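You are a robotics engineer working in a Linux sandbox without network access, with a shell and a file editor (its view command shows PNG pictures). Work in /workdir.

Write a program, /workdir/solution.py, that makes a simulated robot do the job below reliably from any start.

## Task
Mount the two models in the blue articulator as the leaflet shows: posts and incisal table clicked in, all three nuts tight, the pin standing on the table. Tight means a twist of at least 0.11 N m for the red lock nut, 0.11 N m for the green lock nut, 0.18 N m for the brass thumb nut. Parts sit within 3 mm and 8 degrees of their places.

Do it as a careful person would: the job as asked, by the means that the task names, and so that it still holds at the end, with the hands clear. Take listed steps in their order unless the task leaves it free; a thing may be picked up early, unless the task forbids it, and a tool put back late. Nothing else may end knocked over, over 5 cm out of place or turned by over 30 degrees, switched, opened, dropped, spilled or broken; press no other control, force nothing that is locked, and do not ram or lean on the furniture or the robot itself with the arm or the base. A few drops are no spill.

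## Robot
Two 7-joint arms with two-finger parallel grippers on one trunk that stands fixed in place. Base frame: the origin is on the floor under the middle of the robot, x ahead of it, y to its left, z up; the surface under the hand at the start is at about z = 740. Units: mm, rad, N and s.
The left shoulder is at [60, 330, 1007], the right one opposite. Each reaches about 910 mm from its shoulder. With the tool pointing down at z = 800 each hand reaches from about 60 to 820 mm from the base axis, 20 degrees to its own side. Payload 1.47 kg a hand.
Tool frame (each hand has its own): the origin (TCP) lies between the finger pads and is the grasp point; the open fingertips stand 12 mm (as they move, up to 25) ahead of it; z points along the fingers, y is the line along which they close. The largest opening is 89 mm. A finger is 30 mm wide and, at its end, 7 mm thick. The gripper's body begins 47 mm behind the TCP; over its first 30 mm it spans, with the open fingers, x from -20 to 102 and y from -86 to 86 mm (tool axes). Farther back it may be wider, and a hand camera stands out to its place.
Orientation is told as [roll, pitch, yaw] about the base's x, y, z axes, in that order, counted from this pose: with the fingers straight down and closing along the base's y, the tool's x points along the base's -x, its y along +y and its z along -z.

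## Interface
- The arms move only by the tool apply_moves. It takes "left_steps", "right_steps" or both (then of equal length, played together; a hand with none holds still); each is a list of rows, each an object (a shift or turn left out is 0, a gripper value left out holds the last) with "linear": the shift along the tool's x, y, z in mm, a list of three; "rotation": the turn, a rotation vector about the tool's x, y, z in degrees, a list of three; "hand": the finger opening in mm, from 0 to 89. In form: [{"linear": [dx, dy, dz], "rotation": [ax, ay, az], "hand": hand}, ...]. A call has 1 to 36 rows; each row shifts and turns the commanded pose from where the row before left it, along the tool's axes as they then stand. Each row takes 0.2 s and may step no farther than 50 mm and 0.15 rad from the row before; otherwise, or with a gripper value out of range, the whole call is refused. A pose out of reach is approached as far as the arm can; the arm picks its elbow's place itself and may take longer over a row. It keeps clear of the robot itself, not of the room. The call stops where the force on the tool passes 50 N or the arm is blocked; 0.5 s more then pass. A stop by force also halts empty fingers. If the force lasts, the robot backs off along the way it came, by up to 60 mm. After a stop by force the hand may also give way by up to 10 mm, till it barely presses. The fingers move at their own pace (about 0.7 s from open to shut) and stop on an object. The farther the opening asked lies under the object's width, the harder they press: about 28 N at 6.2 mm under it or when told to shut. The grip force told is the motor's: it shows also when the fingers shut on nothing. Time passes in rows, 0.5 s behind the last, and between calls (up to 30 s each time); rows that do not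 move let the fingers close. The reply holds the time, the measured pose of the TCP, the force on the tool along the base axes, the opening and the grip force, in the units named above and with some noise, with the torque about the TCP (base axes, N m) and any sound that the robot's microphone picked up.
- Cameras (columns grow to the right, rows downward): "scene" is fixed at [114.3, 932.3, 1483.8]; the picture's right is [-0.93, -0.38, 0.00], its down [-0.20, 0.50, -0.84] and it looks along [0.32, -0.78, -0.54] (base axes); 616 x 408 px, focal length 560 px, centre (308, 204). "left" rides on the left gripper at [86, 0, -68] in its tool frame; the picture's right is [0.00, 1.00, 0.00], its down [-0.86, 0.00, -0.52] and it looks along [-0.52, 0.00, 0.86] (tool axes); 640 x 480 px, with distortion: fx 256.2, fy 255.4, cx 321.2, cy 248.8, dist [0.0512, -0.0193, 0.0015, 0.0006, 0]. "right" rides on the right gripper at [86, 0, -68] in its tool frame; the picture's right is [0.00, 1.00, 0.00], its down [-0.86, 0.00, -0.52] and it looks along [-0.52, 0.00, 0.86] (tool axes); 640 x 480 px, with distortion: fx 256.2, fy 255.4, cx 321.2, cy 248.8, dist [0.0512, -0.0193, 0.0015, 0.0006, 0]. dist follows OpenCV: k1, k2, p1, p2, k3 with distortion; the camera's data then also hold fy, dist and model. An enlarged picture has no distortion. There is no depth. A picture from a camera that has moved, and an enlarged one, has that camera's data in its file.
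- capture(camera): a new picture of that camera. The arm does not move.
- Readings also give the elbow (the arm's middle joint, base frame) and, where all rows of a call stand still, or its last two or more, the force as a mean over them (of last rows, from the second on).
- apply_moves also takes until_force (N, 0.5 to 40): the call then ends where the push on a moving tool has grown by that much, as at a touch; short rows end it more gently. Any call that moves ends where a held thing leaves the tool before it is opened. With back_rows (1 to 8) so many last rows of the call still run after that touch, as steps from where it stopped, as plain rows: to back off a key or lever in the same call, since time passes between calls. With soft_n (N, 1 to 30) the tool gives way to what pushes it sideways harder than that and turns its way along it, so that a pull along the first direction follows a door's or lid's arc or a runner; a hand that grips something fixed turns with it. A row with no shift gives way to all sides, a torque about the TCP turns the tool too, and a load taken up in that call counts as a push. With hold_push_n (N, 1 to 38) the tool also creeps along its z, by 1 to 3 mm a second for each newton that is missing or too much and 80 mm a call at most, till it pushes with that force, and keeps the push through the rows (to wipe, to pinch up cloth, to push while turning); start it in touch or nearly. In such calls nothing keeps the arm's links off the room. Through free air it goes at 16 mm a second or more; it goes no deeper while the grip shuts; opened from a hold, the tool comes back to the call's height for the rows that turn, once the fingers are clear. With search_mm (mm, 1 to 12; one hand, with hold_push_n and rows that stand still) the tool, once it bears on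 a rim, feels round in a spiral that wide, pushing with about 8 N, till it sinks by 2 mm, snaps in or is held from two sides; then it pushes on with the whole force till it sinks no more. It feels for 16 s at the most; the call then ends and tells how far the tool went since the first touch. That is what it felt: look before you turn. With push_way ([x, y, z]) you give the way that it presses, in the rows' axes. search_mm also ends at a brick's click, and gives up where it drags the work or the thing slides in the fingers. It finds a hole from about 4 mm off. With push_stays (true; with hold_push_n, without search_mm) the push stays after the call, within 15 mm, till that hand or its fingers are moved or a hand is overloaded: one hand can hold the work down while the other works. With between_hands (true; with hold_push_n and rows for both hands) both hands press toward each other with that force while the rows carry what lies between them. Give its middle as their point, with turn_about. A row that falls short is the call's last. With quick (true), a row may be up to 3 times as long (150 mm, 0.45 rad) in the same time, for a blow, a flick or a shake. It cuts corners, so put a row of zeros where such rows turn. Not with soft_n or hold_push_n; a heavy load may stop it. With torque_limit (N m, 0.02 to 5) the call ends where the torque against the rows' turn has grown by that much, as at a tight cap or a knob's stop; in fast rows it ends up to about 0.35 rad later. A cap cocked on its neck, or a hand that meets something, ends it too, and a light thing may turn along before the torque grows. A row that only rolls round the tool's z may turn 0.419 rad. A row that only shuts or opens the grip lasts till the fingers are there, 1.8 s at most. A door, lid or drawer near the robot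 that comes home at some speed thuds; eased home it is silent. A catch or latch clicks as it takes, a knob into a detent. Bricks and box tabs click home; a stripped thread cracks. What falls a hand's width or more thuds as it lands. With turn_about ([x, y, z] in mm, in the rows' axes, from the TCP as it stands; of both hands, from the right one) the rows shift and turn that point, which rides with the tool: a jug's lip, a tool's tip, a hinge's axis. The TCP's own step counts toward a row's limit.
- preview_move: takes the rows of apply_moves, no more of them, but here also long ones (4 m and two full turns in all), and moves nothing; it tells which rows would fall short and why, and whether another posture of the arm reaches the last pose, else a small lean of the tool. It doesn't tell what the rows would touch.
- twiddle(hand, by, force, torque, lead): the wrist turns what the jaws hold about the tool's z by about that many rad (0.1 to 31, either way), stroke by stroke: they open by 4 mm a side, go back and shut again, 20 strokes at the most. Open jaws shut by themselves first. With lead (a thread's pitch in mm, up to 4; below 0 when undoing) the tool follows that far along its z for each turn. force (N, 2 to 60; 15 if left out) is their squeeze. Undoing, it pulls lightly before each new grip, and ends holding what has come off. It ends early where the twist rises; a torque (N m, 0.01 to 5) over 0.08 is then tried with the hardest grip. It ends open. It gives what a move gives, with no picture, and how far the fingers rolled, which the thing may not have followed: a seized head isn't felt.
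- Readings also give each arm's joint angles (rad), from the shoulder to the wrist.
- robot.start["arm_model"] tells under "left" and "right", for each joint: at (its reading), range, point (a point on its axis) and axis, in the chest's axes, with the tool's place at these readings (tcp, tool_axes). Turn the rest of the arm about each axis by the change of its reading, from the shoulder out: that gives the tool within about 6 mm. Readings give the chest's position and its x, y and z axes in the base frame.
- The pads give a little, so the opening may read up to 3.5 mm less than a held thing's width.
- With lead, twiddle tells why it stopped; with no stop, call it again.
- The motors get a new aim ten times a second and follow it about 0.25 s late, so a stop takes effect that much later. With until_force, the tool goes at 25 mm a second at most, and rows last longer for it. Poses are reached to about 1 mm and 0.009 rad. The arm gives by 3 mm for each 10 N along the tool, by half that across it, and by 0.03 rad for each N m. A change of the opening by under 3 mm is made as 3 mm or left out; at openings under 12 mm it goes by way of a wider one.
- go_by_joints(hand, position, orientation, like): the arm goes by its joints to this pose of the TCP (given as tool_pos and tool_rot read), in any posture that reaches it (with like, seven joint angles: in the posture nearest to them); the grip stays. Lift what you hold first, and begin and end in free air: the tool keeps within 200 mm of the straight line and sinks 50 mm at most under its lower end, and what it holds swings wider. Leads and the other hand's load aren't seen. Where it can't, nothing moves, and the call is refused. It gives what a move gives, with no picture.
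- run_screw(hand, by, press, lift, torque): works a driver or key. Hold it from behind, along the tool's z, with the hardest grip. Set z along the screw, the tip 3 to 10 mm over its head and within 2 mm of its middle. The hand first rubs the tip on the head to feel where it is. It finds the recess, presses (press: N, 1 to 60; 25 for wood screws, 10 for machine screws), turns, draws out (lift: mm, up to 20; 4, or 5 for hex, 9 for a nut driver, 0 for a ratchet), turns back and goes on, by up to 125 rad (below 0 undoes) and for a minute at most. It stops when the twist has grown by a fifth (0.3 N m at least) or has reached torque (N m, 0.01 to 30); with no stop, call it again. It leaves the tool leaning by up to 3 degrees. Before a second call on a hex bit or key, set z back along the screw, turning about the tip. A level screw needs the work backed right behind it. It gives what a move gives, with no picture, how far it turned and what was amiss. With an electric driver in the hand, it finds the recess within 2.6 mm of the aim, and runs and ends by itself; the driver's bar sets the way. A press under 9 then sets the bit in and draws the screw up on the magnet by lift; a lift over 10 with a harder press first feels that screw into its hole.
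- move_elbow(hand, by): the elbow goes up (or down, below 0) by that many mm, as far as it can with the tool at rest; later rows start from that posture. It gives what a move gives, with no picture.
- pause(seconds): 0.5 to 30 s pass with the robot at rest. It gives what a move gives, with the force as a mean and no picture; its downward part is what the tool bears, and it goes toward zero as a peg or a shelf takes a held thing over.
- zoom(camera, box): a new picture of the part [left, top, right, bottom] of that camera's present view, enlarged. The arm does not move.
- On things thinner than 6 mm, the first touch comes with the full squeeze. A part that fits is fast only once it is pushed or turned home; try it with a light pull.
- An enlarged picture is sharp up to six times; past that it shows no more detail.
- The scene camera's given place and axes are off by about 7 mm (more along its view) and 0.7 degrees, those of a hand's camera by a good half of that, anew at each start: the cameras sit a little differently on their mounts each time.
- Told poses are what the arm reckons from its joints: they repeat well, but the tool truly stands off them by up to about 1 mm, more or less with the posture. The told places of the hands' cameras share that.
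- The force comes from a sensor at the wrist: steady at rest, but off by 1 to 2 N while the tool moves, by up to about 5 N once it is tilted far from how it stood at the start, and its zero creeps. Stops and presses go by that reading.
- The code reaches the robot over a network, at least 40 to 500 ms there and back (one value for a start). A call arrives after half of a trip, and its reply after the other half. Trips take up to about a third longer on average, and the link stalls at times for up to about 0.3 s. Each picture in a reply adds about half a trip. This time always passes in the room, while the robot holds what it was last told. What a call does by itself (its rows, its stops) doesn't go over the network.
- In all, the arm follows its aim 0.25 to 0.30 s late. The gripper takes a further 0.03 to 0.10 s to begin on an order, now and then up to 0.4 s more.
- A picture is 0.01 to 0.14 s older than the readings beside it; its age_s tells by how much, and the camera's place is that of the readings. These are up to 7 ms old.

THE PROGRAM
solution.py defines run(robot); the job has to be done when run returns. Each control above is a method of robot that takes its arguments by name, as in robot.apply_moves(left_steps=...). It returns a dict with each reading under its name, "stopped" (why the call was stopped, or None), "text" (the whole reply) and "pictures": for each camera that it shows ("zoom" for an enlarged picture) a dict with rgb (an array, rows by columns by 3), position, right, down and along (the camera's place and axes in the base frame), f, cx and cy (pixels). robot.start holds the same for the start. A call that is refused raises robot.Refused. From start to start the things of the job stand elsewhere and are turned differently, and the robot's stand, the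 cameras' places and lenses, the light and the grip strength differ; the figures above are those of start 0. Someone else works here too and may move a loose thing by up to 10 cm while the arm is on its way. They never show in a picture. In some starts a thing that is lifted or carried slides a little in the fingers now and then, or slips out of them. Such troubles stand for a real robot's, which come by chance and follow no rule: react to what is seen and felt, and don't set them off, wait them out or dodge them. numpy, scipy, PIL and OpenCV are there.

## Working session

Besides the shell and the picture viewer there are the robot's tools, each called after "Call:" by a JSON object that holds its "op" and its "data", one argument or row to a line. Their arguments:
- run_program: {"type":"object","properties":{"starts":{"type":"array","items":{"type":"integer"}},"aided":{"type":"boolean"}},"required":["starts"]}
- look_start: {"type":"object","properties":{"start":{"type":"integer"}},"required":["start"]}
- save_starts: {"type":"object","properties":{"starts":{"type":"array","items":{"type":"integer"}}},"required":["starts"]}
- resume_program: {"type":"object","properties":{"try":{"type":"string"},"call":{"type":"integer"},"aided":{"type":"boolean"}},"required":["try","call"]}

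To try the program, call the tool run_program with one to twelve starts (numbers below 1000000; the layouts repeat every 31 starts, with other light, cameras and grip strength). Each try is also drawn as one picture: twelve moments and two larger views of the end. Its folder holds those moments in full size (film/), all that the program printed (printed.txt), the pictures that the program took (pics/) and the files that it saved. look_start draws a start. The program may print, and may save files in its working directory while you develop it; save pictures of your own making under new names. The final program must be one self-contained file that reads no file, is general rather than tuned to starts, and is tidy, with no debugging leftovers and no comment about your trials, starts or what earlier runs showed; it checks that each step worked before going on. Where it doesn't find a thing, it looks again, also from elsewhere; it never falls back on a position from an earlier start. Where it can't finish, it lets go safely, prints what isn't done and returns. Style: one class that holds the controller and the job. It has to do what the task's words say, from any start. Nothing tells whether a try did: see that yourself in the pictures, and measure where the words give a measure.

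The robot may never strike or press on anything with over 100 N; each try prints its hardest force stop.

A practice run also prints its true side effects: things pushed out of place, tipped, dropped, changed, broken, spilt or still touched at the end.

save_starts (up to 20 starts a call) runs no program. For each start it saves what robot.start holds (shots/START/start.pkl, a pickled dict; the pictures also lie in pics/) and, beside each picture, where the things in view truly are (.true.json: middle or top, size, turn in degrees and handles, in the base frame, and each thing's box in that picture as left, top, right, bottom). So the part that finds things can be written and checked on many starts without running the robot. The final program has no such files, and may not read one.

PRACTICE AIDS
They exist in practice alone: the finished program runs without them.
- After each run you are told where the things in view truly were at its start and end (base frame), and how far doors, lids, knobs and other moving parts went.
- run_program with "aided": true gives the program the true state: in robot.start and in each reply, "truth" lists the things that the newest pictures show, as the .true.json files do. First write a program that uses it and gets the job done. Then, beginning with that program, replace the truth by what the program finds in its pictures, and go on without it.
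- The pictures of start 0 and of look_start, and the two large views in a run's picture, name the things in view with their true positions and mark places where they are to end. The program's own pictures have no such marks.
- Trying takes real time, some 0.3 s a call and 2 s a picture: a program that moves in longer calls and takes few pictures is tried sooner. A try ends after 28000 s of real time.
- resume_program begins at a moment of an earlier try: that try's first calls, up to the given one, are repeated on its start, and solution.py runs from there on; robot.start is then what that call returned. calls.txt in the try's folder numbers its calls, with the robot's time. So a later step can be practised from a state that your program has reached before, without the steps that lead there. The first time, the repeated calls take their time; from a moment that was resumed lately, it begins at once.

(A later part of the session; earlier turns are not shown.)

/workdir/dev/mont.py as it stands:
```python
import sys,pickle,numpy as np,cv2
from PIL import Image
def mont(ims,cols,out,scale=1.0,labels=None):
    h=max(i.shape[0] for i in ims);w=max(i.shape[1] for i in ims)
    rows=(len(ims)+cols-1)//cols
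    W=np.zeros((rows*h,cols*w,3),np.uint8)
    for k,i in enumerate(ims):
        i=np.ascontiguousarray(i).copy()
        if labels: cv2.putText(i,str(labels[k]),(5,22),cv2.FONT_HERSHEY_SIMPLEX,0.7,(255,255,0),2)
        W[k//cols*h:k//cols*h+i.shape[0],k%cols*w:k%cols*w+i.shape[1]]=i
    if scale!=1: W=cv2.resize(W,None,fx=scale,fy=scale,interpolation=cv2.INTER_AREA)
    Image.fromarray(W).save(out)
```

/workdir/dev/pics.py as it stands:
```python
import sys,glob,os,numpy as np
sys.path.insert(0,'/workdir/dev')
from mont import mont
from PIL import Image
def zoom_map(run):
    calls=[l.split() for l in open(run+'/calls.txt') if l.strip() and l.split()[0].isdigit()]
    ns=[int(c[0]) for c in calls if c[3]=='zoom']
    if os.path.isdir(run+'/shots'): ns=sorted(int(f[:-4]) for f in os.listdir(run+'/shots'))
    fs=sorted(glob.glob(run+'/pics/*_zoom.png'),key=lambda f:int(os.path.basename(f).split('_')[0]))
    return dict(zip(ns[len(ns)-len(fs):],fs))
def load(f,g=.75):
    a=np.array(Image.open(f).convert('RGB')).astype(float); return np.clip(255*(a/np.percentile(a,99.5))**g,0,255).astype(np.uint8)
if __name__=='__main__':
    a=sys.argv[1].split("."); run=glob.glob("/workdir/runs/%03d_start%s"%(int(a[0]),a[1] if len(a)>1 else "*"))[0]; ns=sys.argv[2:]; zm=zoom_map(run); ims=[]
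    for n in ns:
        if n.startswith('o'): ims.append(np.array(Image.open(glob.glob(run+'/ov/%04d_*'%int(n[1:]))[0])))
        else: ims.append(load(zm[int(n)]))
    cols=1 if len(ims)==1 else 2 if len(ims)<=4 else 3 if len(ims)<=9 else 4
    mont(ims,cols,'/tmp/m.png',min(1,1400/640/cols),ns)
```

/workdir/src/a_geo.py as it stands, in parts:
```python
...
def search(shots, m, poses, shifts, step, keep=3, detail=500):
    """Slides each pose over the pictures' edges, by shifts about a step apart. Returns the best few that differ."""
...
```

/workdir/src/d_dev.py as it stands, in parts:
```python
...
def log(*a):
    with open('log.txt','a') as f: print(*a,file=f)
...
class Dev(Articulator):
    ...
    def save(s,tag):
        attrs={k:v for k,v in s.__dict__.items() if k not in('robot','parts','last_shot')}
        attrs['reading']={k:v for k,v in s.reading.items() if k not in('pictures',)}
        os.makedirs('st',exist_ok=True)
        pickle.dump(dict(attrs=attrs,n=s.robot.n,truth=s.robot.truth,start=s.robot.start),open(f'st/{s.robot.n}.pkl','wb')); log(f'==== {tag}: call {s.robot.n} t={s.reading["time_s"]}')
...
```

Call:
{"op": "run_program", "data": {
  "starts": [23,24,26,17,18,25,54,55,57],
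  "aided": true
}}

```text
start 23: the program ran to its end; ended at 1466 s after 587 calls; force stops 0; side effects: none; picture: runs/041_start23/film.png
truly, at the start (base frame, mm): articulator frame middle [629.0, -172.0, 750.0], turned -97.0 degrees; incisal pin middle [761.0, -18.0, 789.0], turned -89.0 degrees; black mounting plate middle [425.0, -118.0, 746.0], turned 128.0 degrees; white mounting plate middle [734.0, 172.0, 755.0], turned 13.0 degrees; yellow lower model middle [603.0, 139.0, 752.0], turned 60.0 degrees; purple bite record middle [495.0, -428.0, 744.0], turned -10.0 degrees; green upper model middle [602.0, 41.0, 754.0], turned 179.0 degrees; upper arm middle [720.0, -356.0, 748.0], turned 175.0 degrees; red post middle [763.0, 29.0, 793.0], turned -89.0 degrees; red lock nut middle [500.0, -80.0, 747.0], turned 163.0 degrees; green post middle [762.0, 81.0, 793.0], turned -89.0 degrees; green lock nut middle [756.0, -168.0, 747.0], turned -72.0 degrees; incisal table middle [458.0, -231.0, 747.0], turned -164.0 degrees; brass thumb nut middle [587.0, -299.0, 747.0], turned 61.0 degrees; small steel ring middle [549.0, 245.0, 767.0], turned -90.0 degrees; yellow silicone ring middle [634.0, 245.0, 767.0], turned -90.0 degrees
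truly, at the end (base frame, mm): articulator frame middle [630.0, -172.0, 750.0], turned -98.0 degrees; incisal pin middle [761.0, -19.0, 789.0], turned -89.0 degrees; black mounting plate middle [636.0, -173.0, 758.0], turned 81.0 degrees; white mounting plate middle [637.0, -173.0, 824.0], turned -104.0 degrees; yellow lower model middle [636.0, -173.0, 772.0], turned -101.0 degrees; purple bite record middle [633.0, -172.0, 784.0], turned -102.0 degrees; green upper model middle [636.0, -173.0, 800.0], turned -104.0 degrees; upper arm middle [628.0, -171.0, 825.0], turned -99.0 degrees; red post middle [696.0, -135.0, 791.0], turned -98.0 degrees; red lock nut middle [703.0, -136.0, 833.0], turned 36.0 degrees; green post middle [682.0, -226.0, 791.0], turned -98.0 degrees; green lock nut middle [689.0, -227.0, 833.0], turned -141.0 degrees; incisal table middle [575.0, -164.0, 760.0], turned 82.0 degrees; brass thumb nut middle [636.0, -173.0, 832.0], turned 64.0 degrees; three-tooth segment middle [570.0, -518.0, 765.0], turned -90.0 degrees; bridge die middle [569.0, -552.0, 763.0], turned -90.0 degrees
Stopped: the brass nut does not tighten. Not done: brass nut, pin
t=1465.7 real=1883 calls=587; #132 aside lower model; #229 aside white plate; #306 search green post; #386 aside green nut

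start 24: the program ran to its end; ended at 1563 s after 523 calls; force stops 0; side effects: none; picture: runs/041_start24/film.png
truly, at the start (base frame, mm): articulator frame middle [538.0, -3.0, 750.0], turned -99.0 degrees; incisal pin middle [690.0, 106.0, 789.0], turned -97.0 degrees; black mounting plate middle [701.0, -103.0, 746.0], turned -38.0 degrees; white mounting plate middle [343.0, 59.0, 755.0], turned -24.0 degrees; yellow lower model middle [352.0, -26.0, 752.0], turned 97.0 degrees; purple bite record middle [426.0, -206.0, 744.0], turned -143.0 degrees; green upper model middle [569.0, 150.0, 754.0], turned -35.0 degrees; upper arm middle [601.0, -240.0, 748.0], turned -79.0 degrees; red post middle [698.0, 152.0, 793.0], turned -97.0 degrees; red lock nut middle [411.0, 126.0, 747.0], turned -56.0 degrees; green post middle [704.0, 204.0, 793.0], turned -97.0 degrees; green lock nut middle [441.0, -332.0, 747.0], turned -60.0 degrees; incisal table middle [554.0, -134.0, 747.0], turned -154.0 degrees; brass thumb nut middle [474.0, 101.0, 747.0], turned 73.0 degrees; small steel ring middle [499.0, 345.0, 767.0], turned -90.0 degrees; yellow silicone ring middle [584.0, 345.0, 767.0], turned -90.0 degrees
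truly, at the end (base frame, mm): articulator frame middle [536.0, -1.0, 750.0], turned -100.0 degrees; incisal pin middle [480.0, 8.0, 810.0], turned -39.0 degrees; black mounting plate middle [542.0, -3.0, 758.0], turned -101.0 degrees; white mounting plate middle [541.0, -3.0, 824.0], turned -105.0 degrees; yellow lower model middle [541.0, -3.0, 772.0], turned -102.0 degrees; green upper model middle [541.0, -3.0, 800.0], turned -105.0 degrees; upper arm middle [533.0, -2.0, 825.0], turned -100.0 degrees; red post middle [602.0, 33.0, 791.0], turned -100.0 degrees; red lock nut middle [609.0, 32.0, 833.0], turned 53.0 degrees; green post middle [586.0, -57.0, 791.0], turned -100.0 degrees; green lock nut middle [593.0, -59.0, 833.0], turned 23.0 degrees; incisal table middle [481.0, 8.0, 760.0], turned 80.0 degrees; brass thumb nut middle [541.0, -3.0, 832.0], turned 19.0 degrees; left incisor segment middle [520.0, -486.0, 765.0], turned -90.0 degrees; bridge die middle [519.0, -452.0, 763.0], turned -90.0 degrees; large steel ring middle [499.0, 425.0, 767.0], turned -90.0 degrees
All parts are mounted.
t=1562.7 real=1815 calls=523; #247 search green post; #262 search green post

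start 26: the program ran to its end; ended at 1640 s after 639 calls; force stops 0; side effects: none; picture: runs/041_start26/film.png
truly, at the start (base frame, mm): articulator frame middle [621.0, -3.0, 750.0], turned -84.0 degrees; incisal pin middle [661.0, 129.0, 789.0], turned -111.0 degrees; black mounting plate middle [765.0, 43.0, 746.0], turned -17.0 degrees; white mounting plate middle [550.0, 149.0, 755.0], turned -174.0 degrees; yellow lower model middle [458.0, 194.0, 752.0], turned 126.0 degrees; purple bite record middle [432.0, -178.0, 744.0], turned -167.0 degrees; green upper model middle [426.0, -58.0, 754.0], turned -12.0 degrees; upper arm middle [621.0, -228.0, 748.0], turned 94.0 degrees; red post middle [681.0, 171.0, 793.0], turned -111.0 degrees; red lock nut middle [699.0, -133.0, 747.0], turned -79.0 degrees; green post middle [699.0, 220.0, 793.0], turned -111.0 degrees; green lock nut middle [688.0, -347.0, 747.0], turned 135.0 degrees; incisal table middle [557.0, -131.0, 747.0], turned -176.0 degrees; brass thumb nut middle [376.0, -308.0, 747.0], turned 46.0 degrees; small steel ring middle [549.0, 345.0, 767.0], turned -90.0 degrees; yellow silicone ring middle [634.0, 345.0, 767.0], turned -90.0 degrees
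truly, at the end (base frame, mm): articulator frame middle [612.0, -6.0, 750.0], turned -87.0 degrees; incisal pin middle [557.0, -8.0, 810.0], turned -57.0 degrees; black mounting plate middle [619.0, -6.0, 758.0], turned -88.0 degrees; white mounting plate middle [619.0, -5.0, 824.0], turned -92.0 degrees; yellow lower model middle [618.0, -6.0, 772.0], turned -88.0 degrees; green upper model middle [618.0, -6.0, 800.0], turned -92.0 degrees; upper arm middle [610.0, -6.0, 825.0], turned -88.0 degrees; red post middle [669.0, 43.0, 791.0], turned -87.0 degrees; red lock nut middle [676.0, 44.0, 833.0], turned -106.0 degrees; green post middle [674.0, -48.0, 791.0], turned -88.0 degrees; green lock nut middle [681.0, -48.0, 833.0], turned 168.0 degrees; incisal table middle [557.0, -9.0, 760.0], turned -177.0 degrees; brass thumb nut middle [619.0, -5.0, 832.0], turned -24.0 degrees; left incisor segment middle [570.0, -486.0, 765.0], turned -90.0 degrees; bridge die middle [569.0, -452.0, 763.0], turned -90.0 degrees; large steel ring middle [549.0, 425.0, 767.0], turned -90.0 degrees
All parts are mounted.
t=1640.2 real=1896 calls=639; #68 shift [-10.   0.] []; #389 search upper arm; #404 search upper arm; #416 search upper arm; #478 aside red nut

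start 17: the program ran to its end; ended at 2496 s after 1003 calls; force stops 0; side effects: none; picture: runs/041_start17/film.png
truly, at the start (base frame, mm): articulator frame middle [564.0, 6.0, 750.0], turned -94.0 degrees; incisal pin middle [668.0, 170.0, 789.0], turned -76.0 degrees; black mounting plate middle [546.0, 213.0, 746.0], turned 55.0 degrees; white mounting plate middle [785.0, 290.0, 755.0], turned -34.0 degrees; yellow lower model middle [361.0, 231.0, 752.0], turned -63.0 degrees; purple bite record middle [397.0, 24.0, 744.0], turned 167.0 degrees; green upper model middle [374.0, -62.0, 754.0], turned -5.0 degrees; upper arm middle [648.0, -174.0, 748.0], turned -11.0 degrees; red post middle [659.0, 216.0, 793.0], turned -76.0 degrees; red lock nut middle [473.0, 224.0, 747.0], turned 136.0 degrees; green post middle [647.0, 266.0, 793.0], turned -76.0 degrees; green lock nut middle [548.0, -203.0, 747.0], turned -4.0 degrees; incisal table middle [450.0, -87.0, 747.0], turned 57.0 degrees; brass thumb nut middle [455.0, -238.0, 747.0], turned -27.0 degrees; premolar die middle [519.0, -334.0, 763.0], turned -90.0 degrees; three-tooth segment middle [520.0, -368.0, 765.0], turned -90.0 degrees
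truly, at the end (base frame, mm): articulator frame middle [562.0, 6.0, 750.0], turned -95.0 degrees; incisal pin middle [506.0, 11.0, 810.0], turned -35.0 degrees; black mounting plate middle [568.0, 5.0, 758.0], turned 84.0 degrees; white mounting plate middle [568.0, 4.0, 824.0], turned -101.0 degrees; yellow lower model middle [567.0, 4.0, 772.0], turned -97.0 degrees; purple bite record middle [564.0, 5.0, 784.0], turned -98.0 degrees; green upper model middle [567.0, 4.0, 800.0], turned -100.0 degrees; upper arm middle [559.0, 5.0, 825.0], turned -96.0 degrees; red post middle [626.0, 46.0, 791.0], turned -96.0 degrees; red lock nut middle [633.0, 45.0, 833.0], turned 136.0 degrees; green post middle [617.0, -46.0, 791.0], turned -95.0 degrees; green lock nut middle [624.0, -47.0, 833.0], turned -70.0 degrees; incisal table middle [507.0, 11.0, 760.0], turned -6.0 degrees; brass thumb nut middle [568.0, 4.0, 832.0], turned -75.0 degrees; large steel ring middle [499.0, 475.0, 767.0], turned -90.0 degrees; left incisor segment middle [519.0, -436.0, 765.0], turned -90.0 degrees
All parts are mounted.
t=2495.7 real=3198 calls=1003; #204 aside white plate; #380 search upper arm; #395 search upper arm; #407 search upper arm; #424 search upper arm; #432 does not sit upper arm; #463 search upper arm; #478 search upper arm; #490 search upper arm; #507 search upper arm; #520 search upper arm; #523 put back upper arm; #533 set_in failed upper arm; #565 search upper arm; #577 search upper arm; #589 search upper arm; #601 search upper arm; #609 does not sit upper arm; #635 search upper arm; #647 search upper arm; #659 search upper arm; #676 search upper arm; #689 search upper arm; #692 put back upper arm; #706 set_in failed upper arm; #732 search upper arm; #744 search upper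 arm; #756 search upper arm; #768 search upper arm; #7

start 18: the program ran to its end; ended at 1722 s after 656 calls; force stops 0; side effects: none; picture: runs/041_start18/film.png
truly, at the start (base frame, mm): articulator frame middle [483.0, -54.0, 750.0], turned 168.0 degrees; incisal pin middle [739.0, 68.0, 789.0], turned -97.0 degrees; black mounting plate middle [683.0, -192.0, 746.0], turned 42.0 degrees; white mounting plate middle [463.0, 162.0, 755.0], turned -152.0 degrees; yellow lower model middle [607.0, 187.0, 752.0], turned -38.0 degrees; purple bite record middle [385.0, -370.0, 744.0], turned 73.0 degrees; green upper model middle [673.0, -75.0, 754.0], turned -175.0 degrees; upper arm middle [611.0, -314.0, 748.0], turned 85.0 degrees; red post middle [747.0, 114.0, 793.0], turned -97.0 degrees; red lock nut middle [543.0, -194.0, 747.0], turned 54.0 degrees; green post middle [754.0, 166.0, 793.0], turned -97.0 degrees; green lock nut middle [731.0, -289.0, 747.0], turned 178.0 degrees; incisal table middle [476.0, -187.0, 747.0], turned -58.0 degrees; brass thumb nut middle [606.0, -109.0, 747.0], turned -79.0 degrees; premolar die middle [569.0, -434.0, 763.0], turned -90.0 degrees; small steel ring middle [549.0, 295.0, 767.0], turned -90.0 degrees
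truly, at the end (base frame, mm): articulator frame middle [482.0, -54.0, 750.0], turned 168.0 degrees; incisal pin middle [495.0, -1.0, 810.0], turned -163.0 degrees; black mounting plate middle [480.0, -61.0, 758.0], turned -13.0 degrees; white mounting plate middle [481.0, -61.0, 824.0], turned 163.0 degrees; yellow lower model middle [481.0, -60.0, 772.0], turned 166.0 degrees; green upper model middle [481.0, -60.0, 800.0], turned 162.0 degrees; upper arm middle [483.0, -53.0, 825.0], turned 167.0 degrees; red post middle [513.0, -122.0, 791.0], turned 168.0 degrees; red lock nut middle [512.0, -129.0, 833.0], turned 136.0 degrees; green post middle [424.0, -102.0, 791.0], turned 168.0 degrees; green lock nut middle [422.0, -109.0, 833.0], turned 111.0 degrees; incisal table middle [493.0, 0.0, 760.0], turned 77.0 degrees; brass thumb nut middle [481.0, -61.0, 832.0], turned -74.0 degrees; left incisor segment middle [570.0, -536.0, 765.0], turned -90.0 degrees; bridge die middle [569.0, -502.0, 763.0], turned -90.0 degrees; three-tooth segment middle [570.0, -468.0, 765.0], turned -90.0 degrees
All parts are mounted.
t=1722.3 real=2116 calls=656; #261 search green post; #303 search red post; #356 search upper arm; #368 search upper arm; #384 search upper arm; #398 search upper arm; #415 search upper arm; #418 put back upper arm; #434 set_in failed upper arm; #470 search upper arm

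start 25: the program ran to its end; ended at 438 s after 197 calls; force stops 0; side effects: none; picture: runs/041_start25/film.png
truly, at the start (base frame, mm): articulator frame middle [487.0, -94.0, 750.0], turned 93.0 degrees; incisal pin middle [713.0, -31.0, 789.0], turned -71.0 degrees; black mounting plate middle [590.0, 130.0, 746.0], turned 167.0 degrees; white mounting plate middle [501.0, 57.0, 755.0], turned 173.0 degrees; yellow lower model middle [616.0, -138.0, 752.0], turned 63.0 degrees; purple bite record middle [447.0, -277.0, 744.0], turned -94.0 degrees; green upper model middle [861.0, 157.0, 754.0], turned -160.0 degrees; upper arm middle [573.0, -277.0, 748.0], turned -114.0 degrees; red post middle [700.0, 14.0, 793.0], turned -71.0 degrees; red lock nut middle [699.0, -151.0, 747.0], turned -5.0 degrees; green post middle [683.0, 63.0, 793.0], turned -71.0 degrees; green lock nut middle [472.0, -425.0, 747.0], turned 95.0 degrees; incisal table middle [615.0, 2.0, 747.0], turned -139.0 degrees; brass thumb nut middle [347.0, -185.0, 747.0], turned 48.0 degrees; small steel ring middle [499.0, 245.0, 767.0], turned -90.0 degrees; large steel ring middle [499.0, 325.0, 767.0], turned -90.0 degrees
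truly, at the end (base frame, mm): articulator frame middle [487.0, -94.0, 750.0], turned 92.0 degrees; black mounting plate middle [481.0, -94.0, 758.0], turned -88.0 degrees; white mounting plate middle [501.0, 57.0, 755.0], turned 173.0 degrees; yellow lower model middle [482.0, -93.0, 772.0], turned 92.0 degrees; purple bite record middle [485.0, -93.0, 784.0], turned 93.0 degrees; green upper model middle [917.0, 174.0, 754.0], turned -161.0 degrees; upper arm middle [573.0, -277.0, 748.0], turned -114.0 degrees; red post middle [700.0, 14.0, 793.0], turned -71.0 degrees; red lock nut middle [699.0, -151.0, 747.0], turned -5.0 degrees; green post middle [683.0, 63.0, 793.0], turned -71.0 degrees; green lock nut middle [472.0, -425.0, 747.0], turned 95.0 degrees; incisal table middle [543.0, -91.0, 760.0], turned -88.0 degrees; brass thumb nut middle [347.0, -185.0, 747.0], turned 48.0 degrees; three-tooth segment middle [520.0, -518.0, 765.0], turned -90.0 degrees; bridge die middle [519.0, -552.0, 763.0], turned -90.0 degrees; premolar die middle [519.0, -484.0, 763.0], turned -90.0 degrees
Stopped: cannot get hold of the upper model. Not done: upper model, white plate, green post, red post, upper arm, green nut, red nut, brass nut, pin
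t=437.6 real=364 calls=197; #181 aside upper model; #190 pick failed upper model; #190 aside upper model; #193 survey ['upper model']; #196 pick failed upper model; #196 aside upper model

start 54: the program ran to its end; ended at 1539 s after 598 calls; force stops 0; side effects: none; picture: runs/041_start54/film.png
truly, at the start (base frame, mm): articulator frame middle [629.0, -172.0, 750.0], turned -97.0 degrees; incisal pin middle [761.0, -18.0, 789.0], turned -89.0 degrees; black mounting plate middle [425.0, -118.0, 746.0], turned 128.0 degrees; white mounting plate middle [734.0, 172.0, 755.0], turned 13.0 degrees; yellow lower model middle [603.0, 139.0, 752.0], turned 60.0 degrees; purple bite record middle [495.0, -428.0, 744.0], turned -10.0 degrees; green upper model middle [602.0, 41.0, 754.0], turned 179.0 degrees; upper arm middle [720.0, -356.0, 748.0], turned 175.0 degrees; red post middle [763.0, 29.0, 793.0], turned -89.0 degrees; red lock nut middle [500.0, -80.0, 747.0], turned 163.0 degrees; green post middle [762.0, 81.0, 793.0], turned -89.0 degrees; green lock nut middle [756.0, -168.0, 747.0], turned -72.0 degrees; incisal table middle [458.0, -231.0, 747.0], turned -164.0 degrees; brass thumb nut middle [587.0, -299.0, 747.0], turned 61.0 degrees; small steel ring middle [549.0, 245.0, 767.0], turned -90.0 degrees; yellow silicone ring middle [634.0, 245.0, 767.0], turned -90.0 degrees
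truly, at the end (base frame, mm): articulator frame middle [630.0, -172.0, 750.0], turned -98.0 degrees; incisal pin middle [574.0, -164.0, 810.0], turned -69.0 degrees; black mounting plate middle [636.0, -173.0, 758.0], turned 82.0 degrees; white mounting plate middle [636.0, -173.0, 824.0], turned 77.0 degrees; yellow lower model middle [635.0, -173.0, 772.0], turned -99.0 degrees; green upper model middle [635.0, -173.0, 800.0], turned -103.0 degrees; upper arm middle [627.0, -172.0, 825.0], turned -98.0 degrees; red post middle [695.0, -134.0, 791.0], turned -98.0 degrees; red lock nut middle [702.0, -135.0, 833.0], turned 98.0 degrees; green post middle [683.0, -226.0, 791.0], turned -98.0 degrees; green lock nut middle [690.0, -227.0, 833.0], turned -136.0 degrees; incisal table middle [575.0, -164.0, 760.0], turned 172.0 degrees; brass thumb nut middle [636.0, -173.0, 832.0], turned 130.0 degrees; three-tooth segment middle [570.0, -518.0, 765.0], turned -90.0 degrees; bridge die middle [569.0, -552.0, 763.0], turned -90.0 degrees; left incisor segment middle [570.0, -586.0, 765.0], turned -90.0 degrees
All parts are mounted.
t=1538.5 real=1830 calls=598; #128 aside lower model; #232 aside white plate; #242 fly short 168 mm; #264 hunt white plate True lean 0; #395 aside green nut; #568 pick failed pin

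start 55: the program ran to its end; ended at 1375 s after 504 calls; force stops 0; side effects: none; picture: runs/041_start55/film.png
truly, at the start (base frame, mm): articulator frame middle [538.0, -3.0, 750.0], turned -99.0 degrees; incisal pin middle [690.0, 106.0, 789.0], turned -97.0 degrees; black mounting plate middle [701.0, -103.0, 746.0], turned -38.0 degrees; white mounting plate middle [343.0, 59.0, 755.0], turned -24.0 degrees; yellow lower model middle [352.0, -26.0, 752.0], turned 97.0 degrees; purple bite record middle [426.0, -206.0, 744.0], turned -143.0 degrees; green upper model middle [569.0, 150.0, 754.0], turned -35.0 degrees; upper arm middle [601.0, -240.0, 748.0], turned -79.0 degrees; red post middle [698.0, 152.0, 793.0], turned -97.0 degrees; red lock nut middle [411.0, 126.0, 747.0], turned -56.0 degrees; green post middle [704.0, 204.0, 793.0], turned -97.0 degrees; green lock nut middle [441.0, -332.0, 747.0], turned -60.0 degrees; incisal table middle [554.0, -134.0, 747.0], turned -154.0 degrees; brass thumb nut middle [474.0, 101.0, 747.0], turned 73.0 degrees; small steel ring middle [499.0, 345.0, 767.0], turned -90.0 degrees; yellow silicone ring middle [584.0, 345.0, 767.0], turned -90.0 degrees
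truly, at the end (base frame, mm): articulator frame middle [538.0, -2.0, 750.0], turned -99.0 degrees; incisal pin middle [484.0, 6.0, 810.0], turned -39.0 degrees; black mounting plate middle [545.0, -4.0, 758.0], turned -100.0 degrees; white mounting plate middle [545.0, -4.0, 824.0], turned -104.0 degrees; yellow lower model middle [544.0, -4.0, 772.0], turned -100.0 degrees; purple bite record middle [541.0, -4.0, 784.0], turned -102.0 degrees; green upper model middle [544.0, -4.0, 800.0], turned -105.0 degrees; upper arm middle [536.0, -3.0, 825.0], turned -100.0 degrees; red post middle [604.0, 33.0, 791.0], turned -99.0 degrees; red lock nut middle [611.0, 32.0, 833.0], turned 55.0 degrees; green post middle [590.0, -57.0, 791.0], turned -99.0 degrees; green lock nut middle [597.0, -59.0, 833.0], turned -158.0 degrees; incisal table middle [483.0, 6.0, 760.0], turned 81.0 degrees; brass thumb nut middle [545.0, -4.0, 832.0], turned -36.0 degrees; left incisor segment middle [520.0, -486.0, 765.0], turned -90.0 degrees; bridge die middle [519.0, -452.0, 763.0], turned -90.0 degrees
All parts are mounted.
t=1374.8 real=1666 calls=504;

start 57: the program ran to its end; ended at 774 s after 416 calls; force stops 0; side effects: none; picture: runs/041_start57/film.png
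truly, at the start (base frame, mm): articulator frame middle [621.0, -3.0, 750.0], turned -84.0 degrees; incisal pin middle [661.0, 129.0, 789.0], turned -111.0 degrees; black mounting plate middle [765.0, 43.0, 746.0], turned -17.0 degrees; white mounting plate middle [550.0, 149.0, 755.0], turned -174.0 degrees; yellow lower model middle [458.0, 194.0, 752.0], turned 126.0 degrees; purple bite record middle [432.0, -178.0, 744.0], turned -167.0 degrees; green upper model middle [426.0, -58.0, 754.0], turned -12.0 degrees; upper arm middle [621.0, -228.0, 748.0], turned 94.0 degrees; red post middle [681.0, 171.0, 793.0], turned -111.0 degrees; red lock nut middle [699.0, -133.0, 747.0], turned -80.0 degrees; green post middle [700.0, 219.0, 793.0], turned -111.0 degrees; green lock nut middle [688.0, -347.0, 747.0], turned 135.0 degrees; incisal table middle [557.0, -131.0, 747.0], turned -176.0 degrees; brass thumb nut middle [376.0, -308.0, 747.0], turned 46.0 degrees; premolar die middle [569.0, -384.0, 763.0], turned -90.0 degrees; three-tooth segment middle [569.0, -419.0, 765.0], turned -90.0 degrees
truly, at the end (base frame, mm): articulator frame middle [612.0, -7.0, 750.0], turned -88.0 degrees; incisal pin middle [619.0, 69.0, 789.0], turned -165.0 degrees; black mounting plate middle [619.0, -6.0, 758.0], turned 92.0 degrees; white mounting plate middle [620.0, -6.0, 824.0], turned -87.0 degrees; yellow lower model middle [618.0, -6.0, 772.0], turned -88.0 degrees; purple bite record middle [615.0, -6.0, 784.0], turned -88.0 degrees; green upper model middle [619.0, -6.0, 800.0], turned -88.0 degrees; upper arm middle [621.0, -228.0, 748.0], turned 94.0 degrees; red post middle [664.0, 41.0, 791.0], turned 92.0 degrees; red lock nut middle [699.0, -133.0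, 747.0], turned -80.0 degrees; green post middle [673.0, -51.0, 791.0], turned -88.0 degrees; green lock nut middle [688.0, -347.0, 747.0], turned 135.0 degrees; incisal table middle [557.0, -9.0, 760.0], turned 92.0 degrees; brass thumb nut middle [376.0, -308.0, 747.0], turned 46.0 degrees; left incisor segment middle [569.0, -486.0, 765.0], turned -90.0 degrees; bridge die middle [569.0, -452.0, 763.0], turned -90.0 degrees
Stopped: the red post does not click in. Not done: red post, upper arm, green nut, red nut, brass nut, pin
t=773.9 real=797 calls=416; #68 shift [-10.   0.] []; #263 aside green post; #266 survey ['rack']; #292 hunt green post True lean 0; #292 pick failed green post; #335 survey ['rack']; #338 pick failed red post; #349 held red post 0.48 10mm 5deg; #356 search red post
```

```bash
cd /workdir; grep -n "==== upper arm" -A48 runs/041_start17/log.txt | cut -c1-190 | head -75
```

```text
183:==== upper arm: call 349 t=697.8
184-PICK upper arm right lean 0 hand lean 0 turn 90 cost 10
185-  #353 measure upper arm 0.73 [ 649.  -165.2  739.4] rpy[  0.1  -0.  -10.8] d=[-1.5  0.7 -0.6] err[-0.6  0.4 -0.6] 0
186-  #362 held upper arm 0.72 change [-0.1  0.2  0.1] rpy[-0.3 -0.1 -0.4] w=34.0 err[0.5 0.7 0.7] -0
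187-  #363 measure frame 0.67 [569.4   5.9 740.4] rpy[  0.2  -0.1 -93.1] d=[-0.5 -0.4  0.4] err[-0.1  0.3  0.9] -0
188-  #364 measure white plate 0.51 [573.1   9.2 808.5] rpy[  0.2   0.1 -93.7] d=[-3.8  3.1  0.1] err[ 3.1  4.2 -0.5] -1
189-   #366 t=741.0 r  until_force=7 [576.1, 10.0, 863.8] F [-0.3, -0.4, 0.1] w 34.0 | stopped in row 12 (right hand): TOUCH; 
190-  approach -0.3,1.2 0.5,1.3
191-  touch [ 0.5  1.3 22.5] 0.2
192-  offset [-1.4  0.4 22.5] rpy[0.1 0.1 0.1] F[-0.3 -0.4  0.1] bias 0.3
193-   #367 t=743.9 r  hold_push_n=8.3 soft_n=1 [576.0, 10.1, 863.8] F [0.7, 1.0, 5.2] w 34.0 | 
194-  offset [-1.5  0.3 22.5] rpy[-0.   0.2  0.1] F[0.7 1.  5.2] bias 0.3
195-   #369 t=747.0 r move_elbow by=150 [575.5, 9.0, 873.4] F [0.0, 0.3, -1.1] w 34.0 | right hand out of reach, approached as far as the arm can: row 1 [ 0.2  0.6  0.5  1.5 -0.3  1.1 -2.3]
196-  #371 held upper arm 0.69 change [-0.  -0.   0.1] rpy[-0.  -0.1  0. ] w=34.0 err[-0.8  1.1  0.7] -0
197-  #372 measure frame 0.68 [568.9   6.  740.2] rpy[  0.2  -0.1 -93. ] d=[-0.  -0.5  0.2] err[-0.6  0.3  0.7] -0
198-  #373 measure white plate 0.49 [573.6   9.4 808.6] rpy[  0.2   0.1 -93.4] d=[-0.2  0.9  0.1] err[ 3.5  4.3 -0.4] -0
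199-  approach 0.9,-0.3 0.2,0.1 0.5,-0.1 0.6,-0.0 0.1,0.2
200-   #379 t=761.8 r  until_force=5 [575.4, 9.4, 849.2] F [-0.3, 0.3, -0.1] w 34.0 | stopped in row 5 (right hand): TOUCH; 
201-  touch [0.3 0.7 8. ] 0.9
202-  offset [-0.8  0.5  7.9] rpy[ 0.8  0.2 -0.5] F[-0.3  0.3 -0.1] bias -1.0
203-   #380 t=764.7 r  hold_push_n=7.0 soft_n=1 [573.5, 9.2, 847.8] F [0.2, 1.4, 5.2] w 34.0 | 
204-  offset [-0.6 -1.6  6.6] rpy[0.3 0.4 0. ] F[0.2 1.4 5.2] bias -1.0
205-!! search upper arm
206-   #381 t=771.5 r  hold_push_n=9.0 search_mm=4 [573.1, 3.7, 842.0] F [-0.2, 0.4, 0.4] w 34.0 | the right tool went since the first touch: [-0.7, -5.4, -5.9] / stopped in row 10 (right ha
207-   #382 t=774.4 r  hold_push_n=7.0 soft_n=1 [573.2, 4.1, 841.8] F [-1.1, -0.7, 5.9] w 34.0 | 
208-  offset [ 4.8 -1.7  0.6] rpy[ 0.  -0.2  0. ] F[-1.1 -0.7  5.9] bias -1.0
209-  #385 held upper arm 0.66 change [-0. -0.  0.] rpy[-0.1  0.1  0. ] w=34.0 err[-0.6  0.2  0.4] -0
210-  #386 measure frame 0.69 [569.2   5.9 740.2] rpy[  0.2  -0.1 -93.1] d=[0.1 0.3 0.2] err[-0.3  0.2  0.7] -0
211-  #387 measure white plate 0.49 [574.6   8.4 808.5] rpy[  0.2   0.  -96.9] d=[ 0.8  0.8 -0. ] err[ 4.6  4.4 -0.5] -4
212-  approach 1.0,-0.2 0.8,-0.1 0.6,-0.1 0.6,-0.1 -0.8,0.1 -0.1,-0.2
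213-   #394 t=792.6 r  until_force=5 [575.6, 8.6, 849.7] F [-0.5, -0.1, 0.8] w 34.0 | stopped in row 5 (right hand): TOUCH; 
214-  touch [0.2 0.4 8.5] 0.6
215-  offset [-0.5  0.4  8.5] rpy[ 0.5  0.2 -0.4] F[-0.5 -0.1  0.8] bias -1.1
216-   #395 t=795.5 r  hold_push_n=6.9 soft_n=1 [574.0, 8.3, 848.1] F [-1.4, 0.8, 5.6] w 34.0 | 
217-  offset [-0.3 -1.4  6.9] rpy[-0.   0.7 -0.1] F[-1.4  0.8  5.6] bias -1.1
218-!! search upper arm
219-   #396 t=802.3 r  hold_push_n=8.9 search_mm=4 [573.2, 2.7, 842.2] F [0.0, 1.1, 0.7] w 34.0 | the right tool went since the first touch: [-1.0, -5.7, -5.8] / stopped in row 10 (right han
220-   #397 t=805.2 r  hold_push_n=6.9 soft_n=1 [573.3, 3.3, 842.0] F [-0.5, 0.3, 5.8] w 34.0 | 
221-  offset [ 4.9 -1.8  0.8] rpy[0.1 0.2 0.1] F[-0.5  0.3  5.8] bias -1.1
222-  #400 held upper arm 0.68 change [ 0.  0. -0.] rpy[ 0.1 -0.1  0. ] w=34.0 err[-0.6  0.7  0.1] -0
223-  #401 measure frame 0.68 [569.7   6.1 740. ] rpy[  0.1  -0.1 -93. ] d=[-0.3  0.5  0. ] err[0.2 0.5 0.5] -0
224-  #402 measure white plate 0.53 [573.9   8.3 808.5] rpy[  0.2   0.  -96. ] d=[ 0.5 -1.1  0. ] err[ 3.9  4.3 -0.5] -3
225-  approach -0.0,-1.0 1.0,-0.4 -0.3,0.1
226-   #406 t=819.0 r  until_force=5 [575.0, 8.6, 848.8] F [-1.4, 0.0, 0.3] w 34.0 | stopped in row 7 (right hand): TOUCH; 
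227-  touch [-0.9  0.5  7.6] 0.2
228-  offset [-0.5 -0.9  7.6] rpy[ 0.1 -0.1  0.1] F[-1.4  0.   0.3] bias -1.2
229-   #407 t=821.9 r  hold_push_n=6.8 soft_n=1 [574.2, 8.7, 847.8] F [0.0, 0.9, 6.2] w 34.0 | 
230-  offset [-0.6 -1.6  6.6] rpy[ 0.4  0.2 -0. ] F[0.  0.9 6.2] bias -1.2
231-!! search upper arm
--
251:==== upper arm: call 432 t=871.0
252-PICK upper arm right lean 0 hand lean 0 turn 270 cost 10
253-  #434 measure upper arm 0.60 [568.8   8.8 816.7] rpy[  0.3   0.3 -93.3] d=[-0.3 -0.7  0.1] err[-0.7  0.3 -0.4] -0
254-  #441 held upper arm 0.71 change [-0.1  0.   0.4] rpy[ 0.1 -0.1 -0.2] w=34.0 err[-0.1  0.4  0.5] -0
255-  #442 measure frame 0.68 [569.2   6.2 739.8] rpy[  0.1   0.  -93.1] d=[-0.3 -0.2 -0.2] err[-0.3  0.5  0.3] -0
256-  #443 measure white plate 0.00 [573.5   8.4 808.5] rpy[  0.2   0.  -96.1] d=[0. 0. 0.] err[ 3.4  0.4 -0.5] -3
257-  approach -0.4,-0.5 -0.8,-0.6 0.2,-0.0
258-   #447 t=901.9 r  until_force=5 [574.9, 8.2, 851.1] F [-1.0, 0.2, 0.0] w 34.0 | stopped in row 7 (right hand): TOUCH; 
259-  touch [-0.   0.1  8.4] 0.4
260-  offset [-0.1  0.1  8.4] rpy[ 0.4  0.1 -0.1] F[-1.   0.2  0. ] bias -1.2
261-   #448 t=904.8 r  hold_push_n=6.8 soft_n=1 [573.5, 8.1, 849.4] F [-1.5, -0.4, 5.3] w 34.0 | 
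262-  offset [ 0.1 -1.2  6.7] rpy[0.6 0.1 0.2] F[-1.5 -0.4  5.3] bias -1.2
263-  #451 held upper arm 0.70 change [0. 0. 0.] rpy[ 0.  -0.1 -0. ] w=34.0 err[-0.5  0.6  0.3] -0
264-  #452 measure frame 0.67 [569.2   6.  739.9] rpy[  0.1  -0.  -93.1] d=[ 0.2 -0.  -0.1] err[-0.3  0.4  0.4] -0
265-  #453 measure white plate 0.00 [573.4   8.3 808.5] rpy[  0.2   0.  -96.1] d=[0. 0. 0.] err[ 3.4  0.2 -0.5] -3
266-  approach -0.3,0.6 -0.2,0.4 0.6,0.0 0.6,0.0 -0.6,-0.4 0.3,0.2 -0.5,0.1 -0.5,0.0
267-   #462 t=926.1 r  until_force=5 [573.5, 8.2, 849.3] F [-1.6, 1.5, 0.5] w 34.0 | stopped in row 5 (right hand): TOUCH; 
268-  touch [-1.4  0.2  6.6] 0.3
269-  offset [-0.3 -1.5  6.7] rpy[-0.1  0.2  0.1] F[-1.6  1.5  0.5] bias -1.5
270-   #463 t=929.0 r  hold_push_n=6.5 soft_n=1 [573.5, 8.2, 849.3] F [-1.3, 0.1, 5.4] w 34.0 | 
271-  offset [-0.3 -1.4  6.6] rpy[0.  0.3 0. ] F[-1.3  0.1  5.4] bias -1.5
272-!! search upper arm
273-   #464 t=937.6 r  hold_push_n=8.5 search_mm=4 [570.7, 8.5, 843.4] F [-0.3, 0.7, 1.0] w 34.0 | the right tool went since the first touch: [-2.8, 0.5, -5.6] / stopped in row 10 (right han
274-   #465 t=940.5 r  hold_push_n=6.5 soft_n=1 [570.6, 8.9, 843.2] F [-0.3, 0.2, 5.3] w 34.0 | 
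275-  offset [-0.6 -3.9  0.5] rpy[ 1.  -0.2 -0.1] F[-0.3  0.2  5.3] bias -1.5
```

```bash
cd /workdir; for s in 26 18; do echo == $s; grep "==== upper arm" -A70 runs/041_start$s/log.txt | grep -E "PICK|held|measure|offset|touch|!!|====" | cut -c1-170 | head -34; done
```

```text
== 26
==== upper arm: call 357 t=662.2
PICK upper arm right lean 0 hand lean 0 turn 90 cost 11
  #362 measure upper arm 0.69 [ 612.3 -228.1  739.7] rpy[ 0.2 -0.1 94.1] d=[ 0.8 -1.7 -0.3] err[-0.2  0.4 -0.3] 0
  #369 held upper arm 0.68 change [-0.5 -0.1 -0.1] rpy[-0.1  0.1 -0.3] w=34.0 err[0.4 0.5 0.5] -1
  #370 measure frame 0.69 [618.3  -4.8 740. ] rpy[  0.1  -0.  -86.4] d=[-0.  -0.3 -0. ] err[-0.2 -0.2  0.4] -0
  #371 measure white plate 0.49 [613.2  -5.4 808.5] rpy[ 0.2 -0.1 92.2] d=[0.3 5.4 0.1] err[-5.7 -0.4 -0.5] -2
  touch [ 1.3 -0.7  6.4] 0.9
  offset [0.8 1.6 6.3] rpy[0.8 0.  0.2] F[1.6 0.9 0.4] bias -1.2
  offset [0.4 2.  6.2] rpy[ 0.1 -0.3  0.1] F[0.6 0.1 5.3] bias -1.2
  #379 held upper arm 0.68 change [ 0.   0.  -0.1] rpy[ 0.  0. -0.] w=34.0 err[-0.1  0.2 -0.5] -1
  #380 measure frame 0.71 [618.5  -4.5 740.1] rpy[  0.1  -0.  -86.4] d=[-0.3  0.2  0.1] err[0.  0.1 0.6] -0
  #381 measure white plate 0.42 [608.3  -5.5 808.4] rpy[ 0.2 -0.1 90.9] d=[-0.3  5.2 -0.1] err[-10.7  -0.6  -0.6] -2
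  touch [ 1.8 -0.1  6.3] 0.3
  offset [0.2 1.9 6.3] rpy[ 0.3  0.  -0.2] F[ 2.7 -0.2  0.3] bias -1.2
  offset [-0.3  2.2  6.1] rpy[-0.2 -0.1 -0.5] F[-0.2 -0.8  5.8] bias -1.2
!! search upper arm
   #390 t=728.2 r  hold_push_n=8.8 search_mm=4 [621.7, -7.1, 842.7] F [-0.8, 0.1, 1.9] w 34.0 | the right tool went since the first touch: [1.0, -2.8, -6.1] / stopped in 
  offset [2.1 3.3 0.1] rpy[ 0.   0.1 -0.9] F[-1.8 -1.   6. ] bias -1.2
  #394 held upper arm 0.70 change [-0.  0.  0.] rpy[ 0.4 -0.2  0.1] w=34.0 err[ 0.7  0.1 -0.4] -1
  #395 measure frame 0.69 [618.4  -4.7 740. ] rpy[  0.1  -0.1 -86.4] d=[ 0.2 -0.1  0. ] err[-0.1 -0.   0.5] -0
  #396 measure white plate 0.46 [610.   -5.7 808.5] rpy[ 0.2 -0.1 92.1] d=[-0.4  3.4 -0. ] err[-9.   1.3 -0.5] -1
  touch [1.  0.3 6.4] 0.8
  offset [-0.1  1.3  6.4] rpy[ 0.7 -0.3  0.1] F[-0.1 -0.2  0.7] bias -1.0
  offset [-0.2  1.5  6.3] rpy[ 0.4 -0.3  0.1] F[ 0.  -0.3  5.7] bias -1.0
!! search upper arm
   #405 t=755.9 r  hold_push_n=9.0 search_mm=4 [621.4, -7.5, 842.7] F [-0.9, 1.3, 0.7] w 34.0 | the right tool went since the first touch: [1.5, -2.8, -6.0] / stopped in 
  offset [2.1 3.1 0. ] rpy[ 0.2 -0.1 -0. ] F[-1.4  0.8  5.1] bias -1.0
  #409 held upper arm 0.69 change [0.  0.  0.1] rpy[ 0.1  0.2 -0.1] w=34.0 err[ 0.4  0.8 -0.4] -1
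  #410 measure frame 0.70 [618.5  -4.6 740. ] rpy[  0.1  -0.1 -86.4] d=[-0.1  0.   0. ] err[-0.1  0.   0.5] -0
  #411 measure white plate 0.40 [609.5  -5.6 808.5] rpy[ 0.2 -0.  92.8] d=[-0.3  3.9  0. ] err[-9.5  1.4 -0.5] -1
  touch [ 1.2 -0.1  6.3] 0.5
  offset [0.2 1.4 6.3] rpy[0.5 0.  0.1] F[2.  0.  0.6] bias -0.7
  offset [-0.2  1.9  6.2] rpy[-0.2  0.   0.1] F[-0.3 -0.7  6. ] bias -0.7
!! search upper arm
== 18
==== upper arm: call 324 t=644.7
PICK upper arm right lean 0 hand lean 0 turn 90 cost 41
  #327 measure upper arm 0.67 [ 602.6 -314.5  740.1] rpy[ 0.2  0.  85.3] d=[0.3 0.2 0.1] err[ 0.1 -1.2  0.1] 0
  #335 held upper arm 0.63 change [-0.2 -0.1  0.1] rpy[-0.1 -0.  -0.1] w=34.0 err[ 0.4 -0.8 -0.1] -1
  #336 measure frame 0.67 [481.3 -61.1 740.5] rpy[  0.3   0.  167.2] d=[-1.   1.   0.5] err[ 0.7 -0.7  1. ] 0
  #337 measure white plate 0.57 [477.8 -62.6 809. ] rpy[ 0.1 -0.1 -8.3] d=[-3.6 -2.6  0.1] err[-4.2 -3.7  0. ] 4
  touch [0.2 1.2 6.3] 0.6
  offset [-0.2 -1.2  6.3] rpy[-0.1  0.5  0.2] F[-0.1 -0.2  0.2] bias -1.3
  offset [-0.4 -1.4  6.2] rpy[-0.2  0.3  0.3] F[-0.7 -0.9  5.1] bias -1.3
  #349 held upper arm 0.66 change [-0.1 -0.   0. ] rpy[-0.   0.   0.1] w=34.0 err[ 0.4 -1.3  0.1] -0
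  #350 measure frame 0.66 [481.5 -60.9 740.2] rpy[  0.2  -0.1 167.2] d=[-0.2 -0.2  0.2] err[ 1.  -0.6  0.6] 0
  #351 measure white plate 0.59 [478.  -63.1 809. ] rpy[ 0.  -0.2 -5.5] d=[ 0.  -0.6 -0. ] err[-3.1 -3.1  0. ] 8
  touch [0.6 1.  6.3] 0.2
  offset [-0.4 -1.2  6.3] rpy[-0.1 -0.   0.1] F[-0.1  2.3 -0.4] bias -1.4
  offset [-0.7 -1.4  6.3] rpy[-0.2  0.  -0.1] F[-0.8  0.   4.9] bias -1.4
!! search upper arm
   #357 t=711.6 r  hold_push_n=8.6 search_mm=4 [481.8, -63.7, 843.4] F [-0.7, 0.3, 0.3] w 34.0 | the right tool went since the first touch: [2.6, 0.3, -6.1] / stopped in 
  offset [-3.5 -3.   0.1] rpy[ 0.6 -0.2 -0.2] F[-1.9 -0.4  6.2] bias -1.4
  #361 held upper arm 0.64 change [0.1 0.  0. ] rpy[ 0.1  0.1 -0. ] w=34.0 err[ 0.6 -1.  -0.3] -0 tilt 1
  #362 measure frame 0.68 [481.6 -61.  740.2] rpy[  0.2   0.  167.1] d=[-0.1  0.   0.2] err[ 1.1 -0.6  0.7] 0
  #363 measure white plate 0.56 [478.2 -63.6 809. ] rpy[ 0.  -0.2 -3.7] d=[ 0.1 -0.4  0. ] err[-2.9 -3.6  0. ] 9
  touch [-0.3  0.7  8. ] 0.3
  offset [ 0.3 -0.7  8. ] rpy[-0.1  0.2 -0.1] F[-0.6  2.1 -0.3] bias -1.6
  offset [-0.  -1.8  6.2] rpy[ 0.1 -0.3 -0. ] F[-2.4 -0.9  6.6] bias -1.6
!! search upper arm
   #369 t=736.8 r  hold_push_n=8.4 search_mm=4 [482.1, -63.7, 843.3] F [-0.6, -0.1, 0.6] w 34.0 | the right tool went since the first touch: [3.1, 0.1, -6.1] / stopped in
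  offset [-3.4 -3.2  0.1] rpy[ 0.5 -0.1 -0.1] F[-1.8 -0.9  6.7] bias -1.6
  #373 held upper arm 0.65 change [-0.1  0.  -0. ] rpy[0.1 0.1 0.1] w=34.0 err[ 0.1 -1.4 -0. ] 0
  #374 measure frame 0.65 [481.3 -61.  740.1] rpy[  0.2  -0.  167.1] d=[0.3 0.1 0.1] err[ 0.8 -0.7  0.6] 0
  #375 measure white plate 0.56 [478.  -63.4 809. ] rpy[ 0.  -0.1 -3.8] d=[0.1 0.2 0. ] err[-3.1 -3.4  0. ] 9
  touch [0.7 1.5 6.6] 0.2
  offset [-0.4 -1.6  6.6] rpy[-0.1  0.2  0.1] F[-0.2  2.1 -0.4] bias -1.6
  offset [-0.5 -1.8  6.5] rpy[-0.1  0.3 -0.1] F[-1.3 -0.3  5.4] bias -1.6
!! search upper arm
```

```bash
cd /workdir; export OMP_NUM_THREADS=1; python3 dev/pics.py 41.17 o364 o373 >/dev/null; cp /tmp/m.png /tmp/m1.png; python3 dev/pics.py 41.26 o371 o381; python3 -c "
from PIL import Image
a,b=Image.open('/tmp/m1.png'),Image.open('/tmp/m.png'); c=Image.new('RGB',(a.width,a.height*2)); c.paste(a,(0,0)); c.paste(b,(0,a.height)); c.resize((1000,750)).save('/tmp/m.png')"
cat > /tmp/t23.py <<'E'
import re,glob,numpy as np,collections
R=collections.defaultdict(list)
for d in sorted(glob.glob('/workdir/runs/038*')+glob.glob('/workdir/runs/041*')+glob.glob('/workdir/runs/029*')):
    held=None; seen=set(); last={}
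    for l in open(d+'/log.txt'):
        m=re.search(r'#(\d+) held (.*?) \d\.\d\d change',l)
        if m: held=m[2]; continue
        if l.startswith(('====','  touch')): held=None
        m=re.search(r'#(\d+) measure (.*?) (\d\.\d\d) .*d=\[(.*?)\] err\[(.*?)\]',l)
        if m and m[2]=='frame': fe=np.array(m[5].split(),float)
        elif m and held and (held,m[2]) not in seen:
            seen.add((held,m[2])); e=np.array(m[5].split(),float)-fe
            R[held].append((float(m[3]),np.hypot(*e[:2]),last.get(m[2],(0,0))[0],last.get(m[2],(0,0))[1],d[-11:]))
        elif m and not held: last[m[2]]=(float(m[3]),np.hypot(*(np.array(m[5].split(),float)-fe)[:2]))
for k,v in R.items():
    print(k); print(' now  ',' '.join(f'{a:.2f}:{b:.1f}' for a,b,*_ in sorted(v))); print(' sits ',' '.join(f'{c:.2f}:{e:.1f}' for a,b,c,e,_ in sorted(v)))
E
python3 /tmp/t23.py
```

```text
upper arm
 now   0.00:0.3 0.00:0.3 0.00:0.4 0.00:0.5 0.00:0.6 0.00:0.7 0.00:0.7 0.00:0.7 0.00:0.7 0.00:0.9 0.00:0.9 0.00:0.9 0.00:1.0 0.00:1.0 0.00:1.0 0.00:1.0 0.00:1.1 0.00:1.2 0.00:1.4 0.44:0.9 0.49:5.5 0.51:5.0 0.57:5.7 0.75:0.6 0.80:0.5
 sits  0.70:0.2 0.68:0.9 0.71:0.6 0.73:0.5 0.71:0.6 0.81:0.4 0.74:0.8 0.79:0.7 0.76:0.8 0.68:0.9 0.79:1.0 0.75:0.9 0.81:1.1 0.78:1.0 0.75:1.1 0.73:1.1 0.70:0.3 0.80:0.8 0.81:1.5 0.77:0.4 0.73:0.9 0.77:1.3 0.68:0.2 0.71:0.8 0.78:0.8
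green nut
 now   0.65:0.4 0.67:0.4 0.67:0.5 0.68:0.3 0.68:0.8 0.68:1.1 0.69:0.5 0.69:0.9 0.69:1.4 0.70:0.1 0.70:0.2 0.70:0.3 0.70:0.8 0.70:0.8 0.70:1.0 0.70:1.0 0.70:1.1 0.71:0.4 0.72:0.4 0.72:0.7 0.72:0.9 0.72:1.1 0.73:0.3 0.73:0.4 0.74:0.7
 sits  0.71:0.3 0.69:0.8 0.71:0.9 0.69:0.4 0.71:0.3 0.68:1.3 0.76:1.0 0.73:0.7 0.68:1.6 0.81:0.3 0.79:0.8 0.71:1.0 0.73:0.2 0.71:0.2 0.75:0.0 0.72:0.9 0.75:0.7 0.71:0.1 0.68:0.4 0.72:0.7 0.68:0.1 0.73:0.9 0.67:0.4 0.67:0.6 0.67:0.2
red nut
 now   0.65:0.9 0.71:0.2 0.71:0.7 0.72:0.6 0.73:0.6 0.74:0.4 0.74:0.8 0.74:0.9 0.74:1.0 0.74:1.2 0.75:0.2 0.75:0.5 0.75:0.6 0.75:0.7 0.76:0.4 0.76:0.7 0.76:0.7 0.76:0.8 0.76:1.0 0.77:0.3 0.77:0.3 0.77:1.0 0.77:1.2
 sits  0.77:1.1 0.77:0.2 0.74:0.9 0.74:0.5 0.72:0.2 0.68:0.8 0.73:0.9 0.77:0.6 0.79:1.0 0.72:1.4 0.74:0.5 0.77:1.0 0.77:0.7 0.73:0.5 0.73:1.2 0.76:0.5 0.77:1.1 0.78:1.5 0.73:0.8 0.75:0.8 0.74:0.6 0.74:1.4 0.69:0.8
brass nut
 now   0.65:0.9 0.66:0.2 0.66:0.9 0.66:1.1 0.67:0.3 0.68:0.8 0.69:1.0 0.70:0.3 0.70:0.3 0.71:0.3 0.72:0.8 0.73:0.3 0.73:0.4 0.73:0.6 0.74:0.1 0.74:0.1 0.74:0.5 0.75:0.2 0.75:0.4 0.75:0.6 0.77:0.2 0.77:0.4 0.80:0.3
 sits  0.75:1.1 0.71:0.6 0.71:0.6 0.77:1.3 0.68:0.2 0.70:0.3 0.79:1.0 0.70:0.2 0.81:1.5 0.78:1.0 0.73:0.9 0.68:0.9 0.75:0.9 0.81:0.4 0.74:0.8 0.77:0.4 0.73:1.1 0.78:0.8 0.73:0.5 0.81:1.1 0.79:0.7 0.76:0.8 0.71:0.8
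pin
 now   0.58:0.1 0.59:0.3 0.59:0.7 0.60:1.0 0.61:0.1 0.61:0.6 0.61:0.9 0.62:0.4 0.62:0.6 0.62:0.7 0.63:0.7 0.63:0.9 0.65:0.7 0.66:0.8 0.67:0.4 0.69:0.4 0.70:0.1 0.70:0.8
 sits  0.67:0.4 0.65:0.6 0.65:0.1 0.62:0.5 0.66:0.6 0.64:1.2 0.66:0.6 0.66:0.9 0.69:0.6 0.64:0.8 0.67:0.8 0.67:0.8 0.62:0.9 0.65:0.9 0.68:0.9 0.70:0.5 0.67:1.1 0.68:0.4
```

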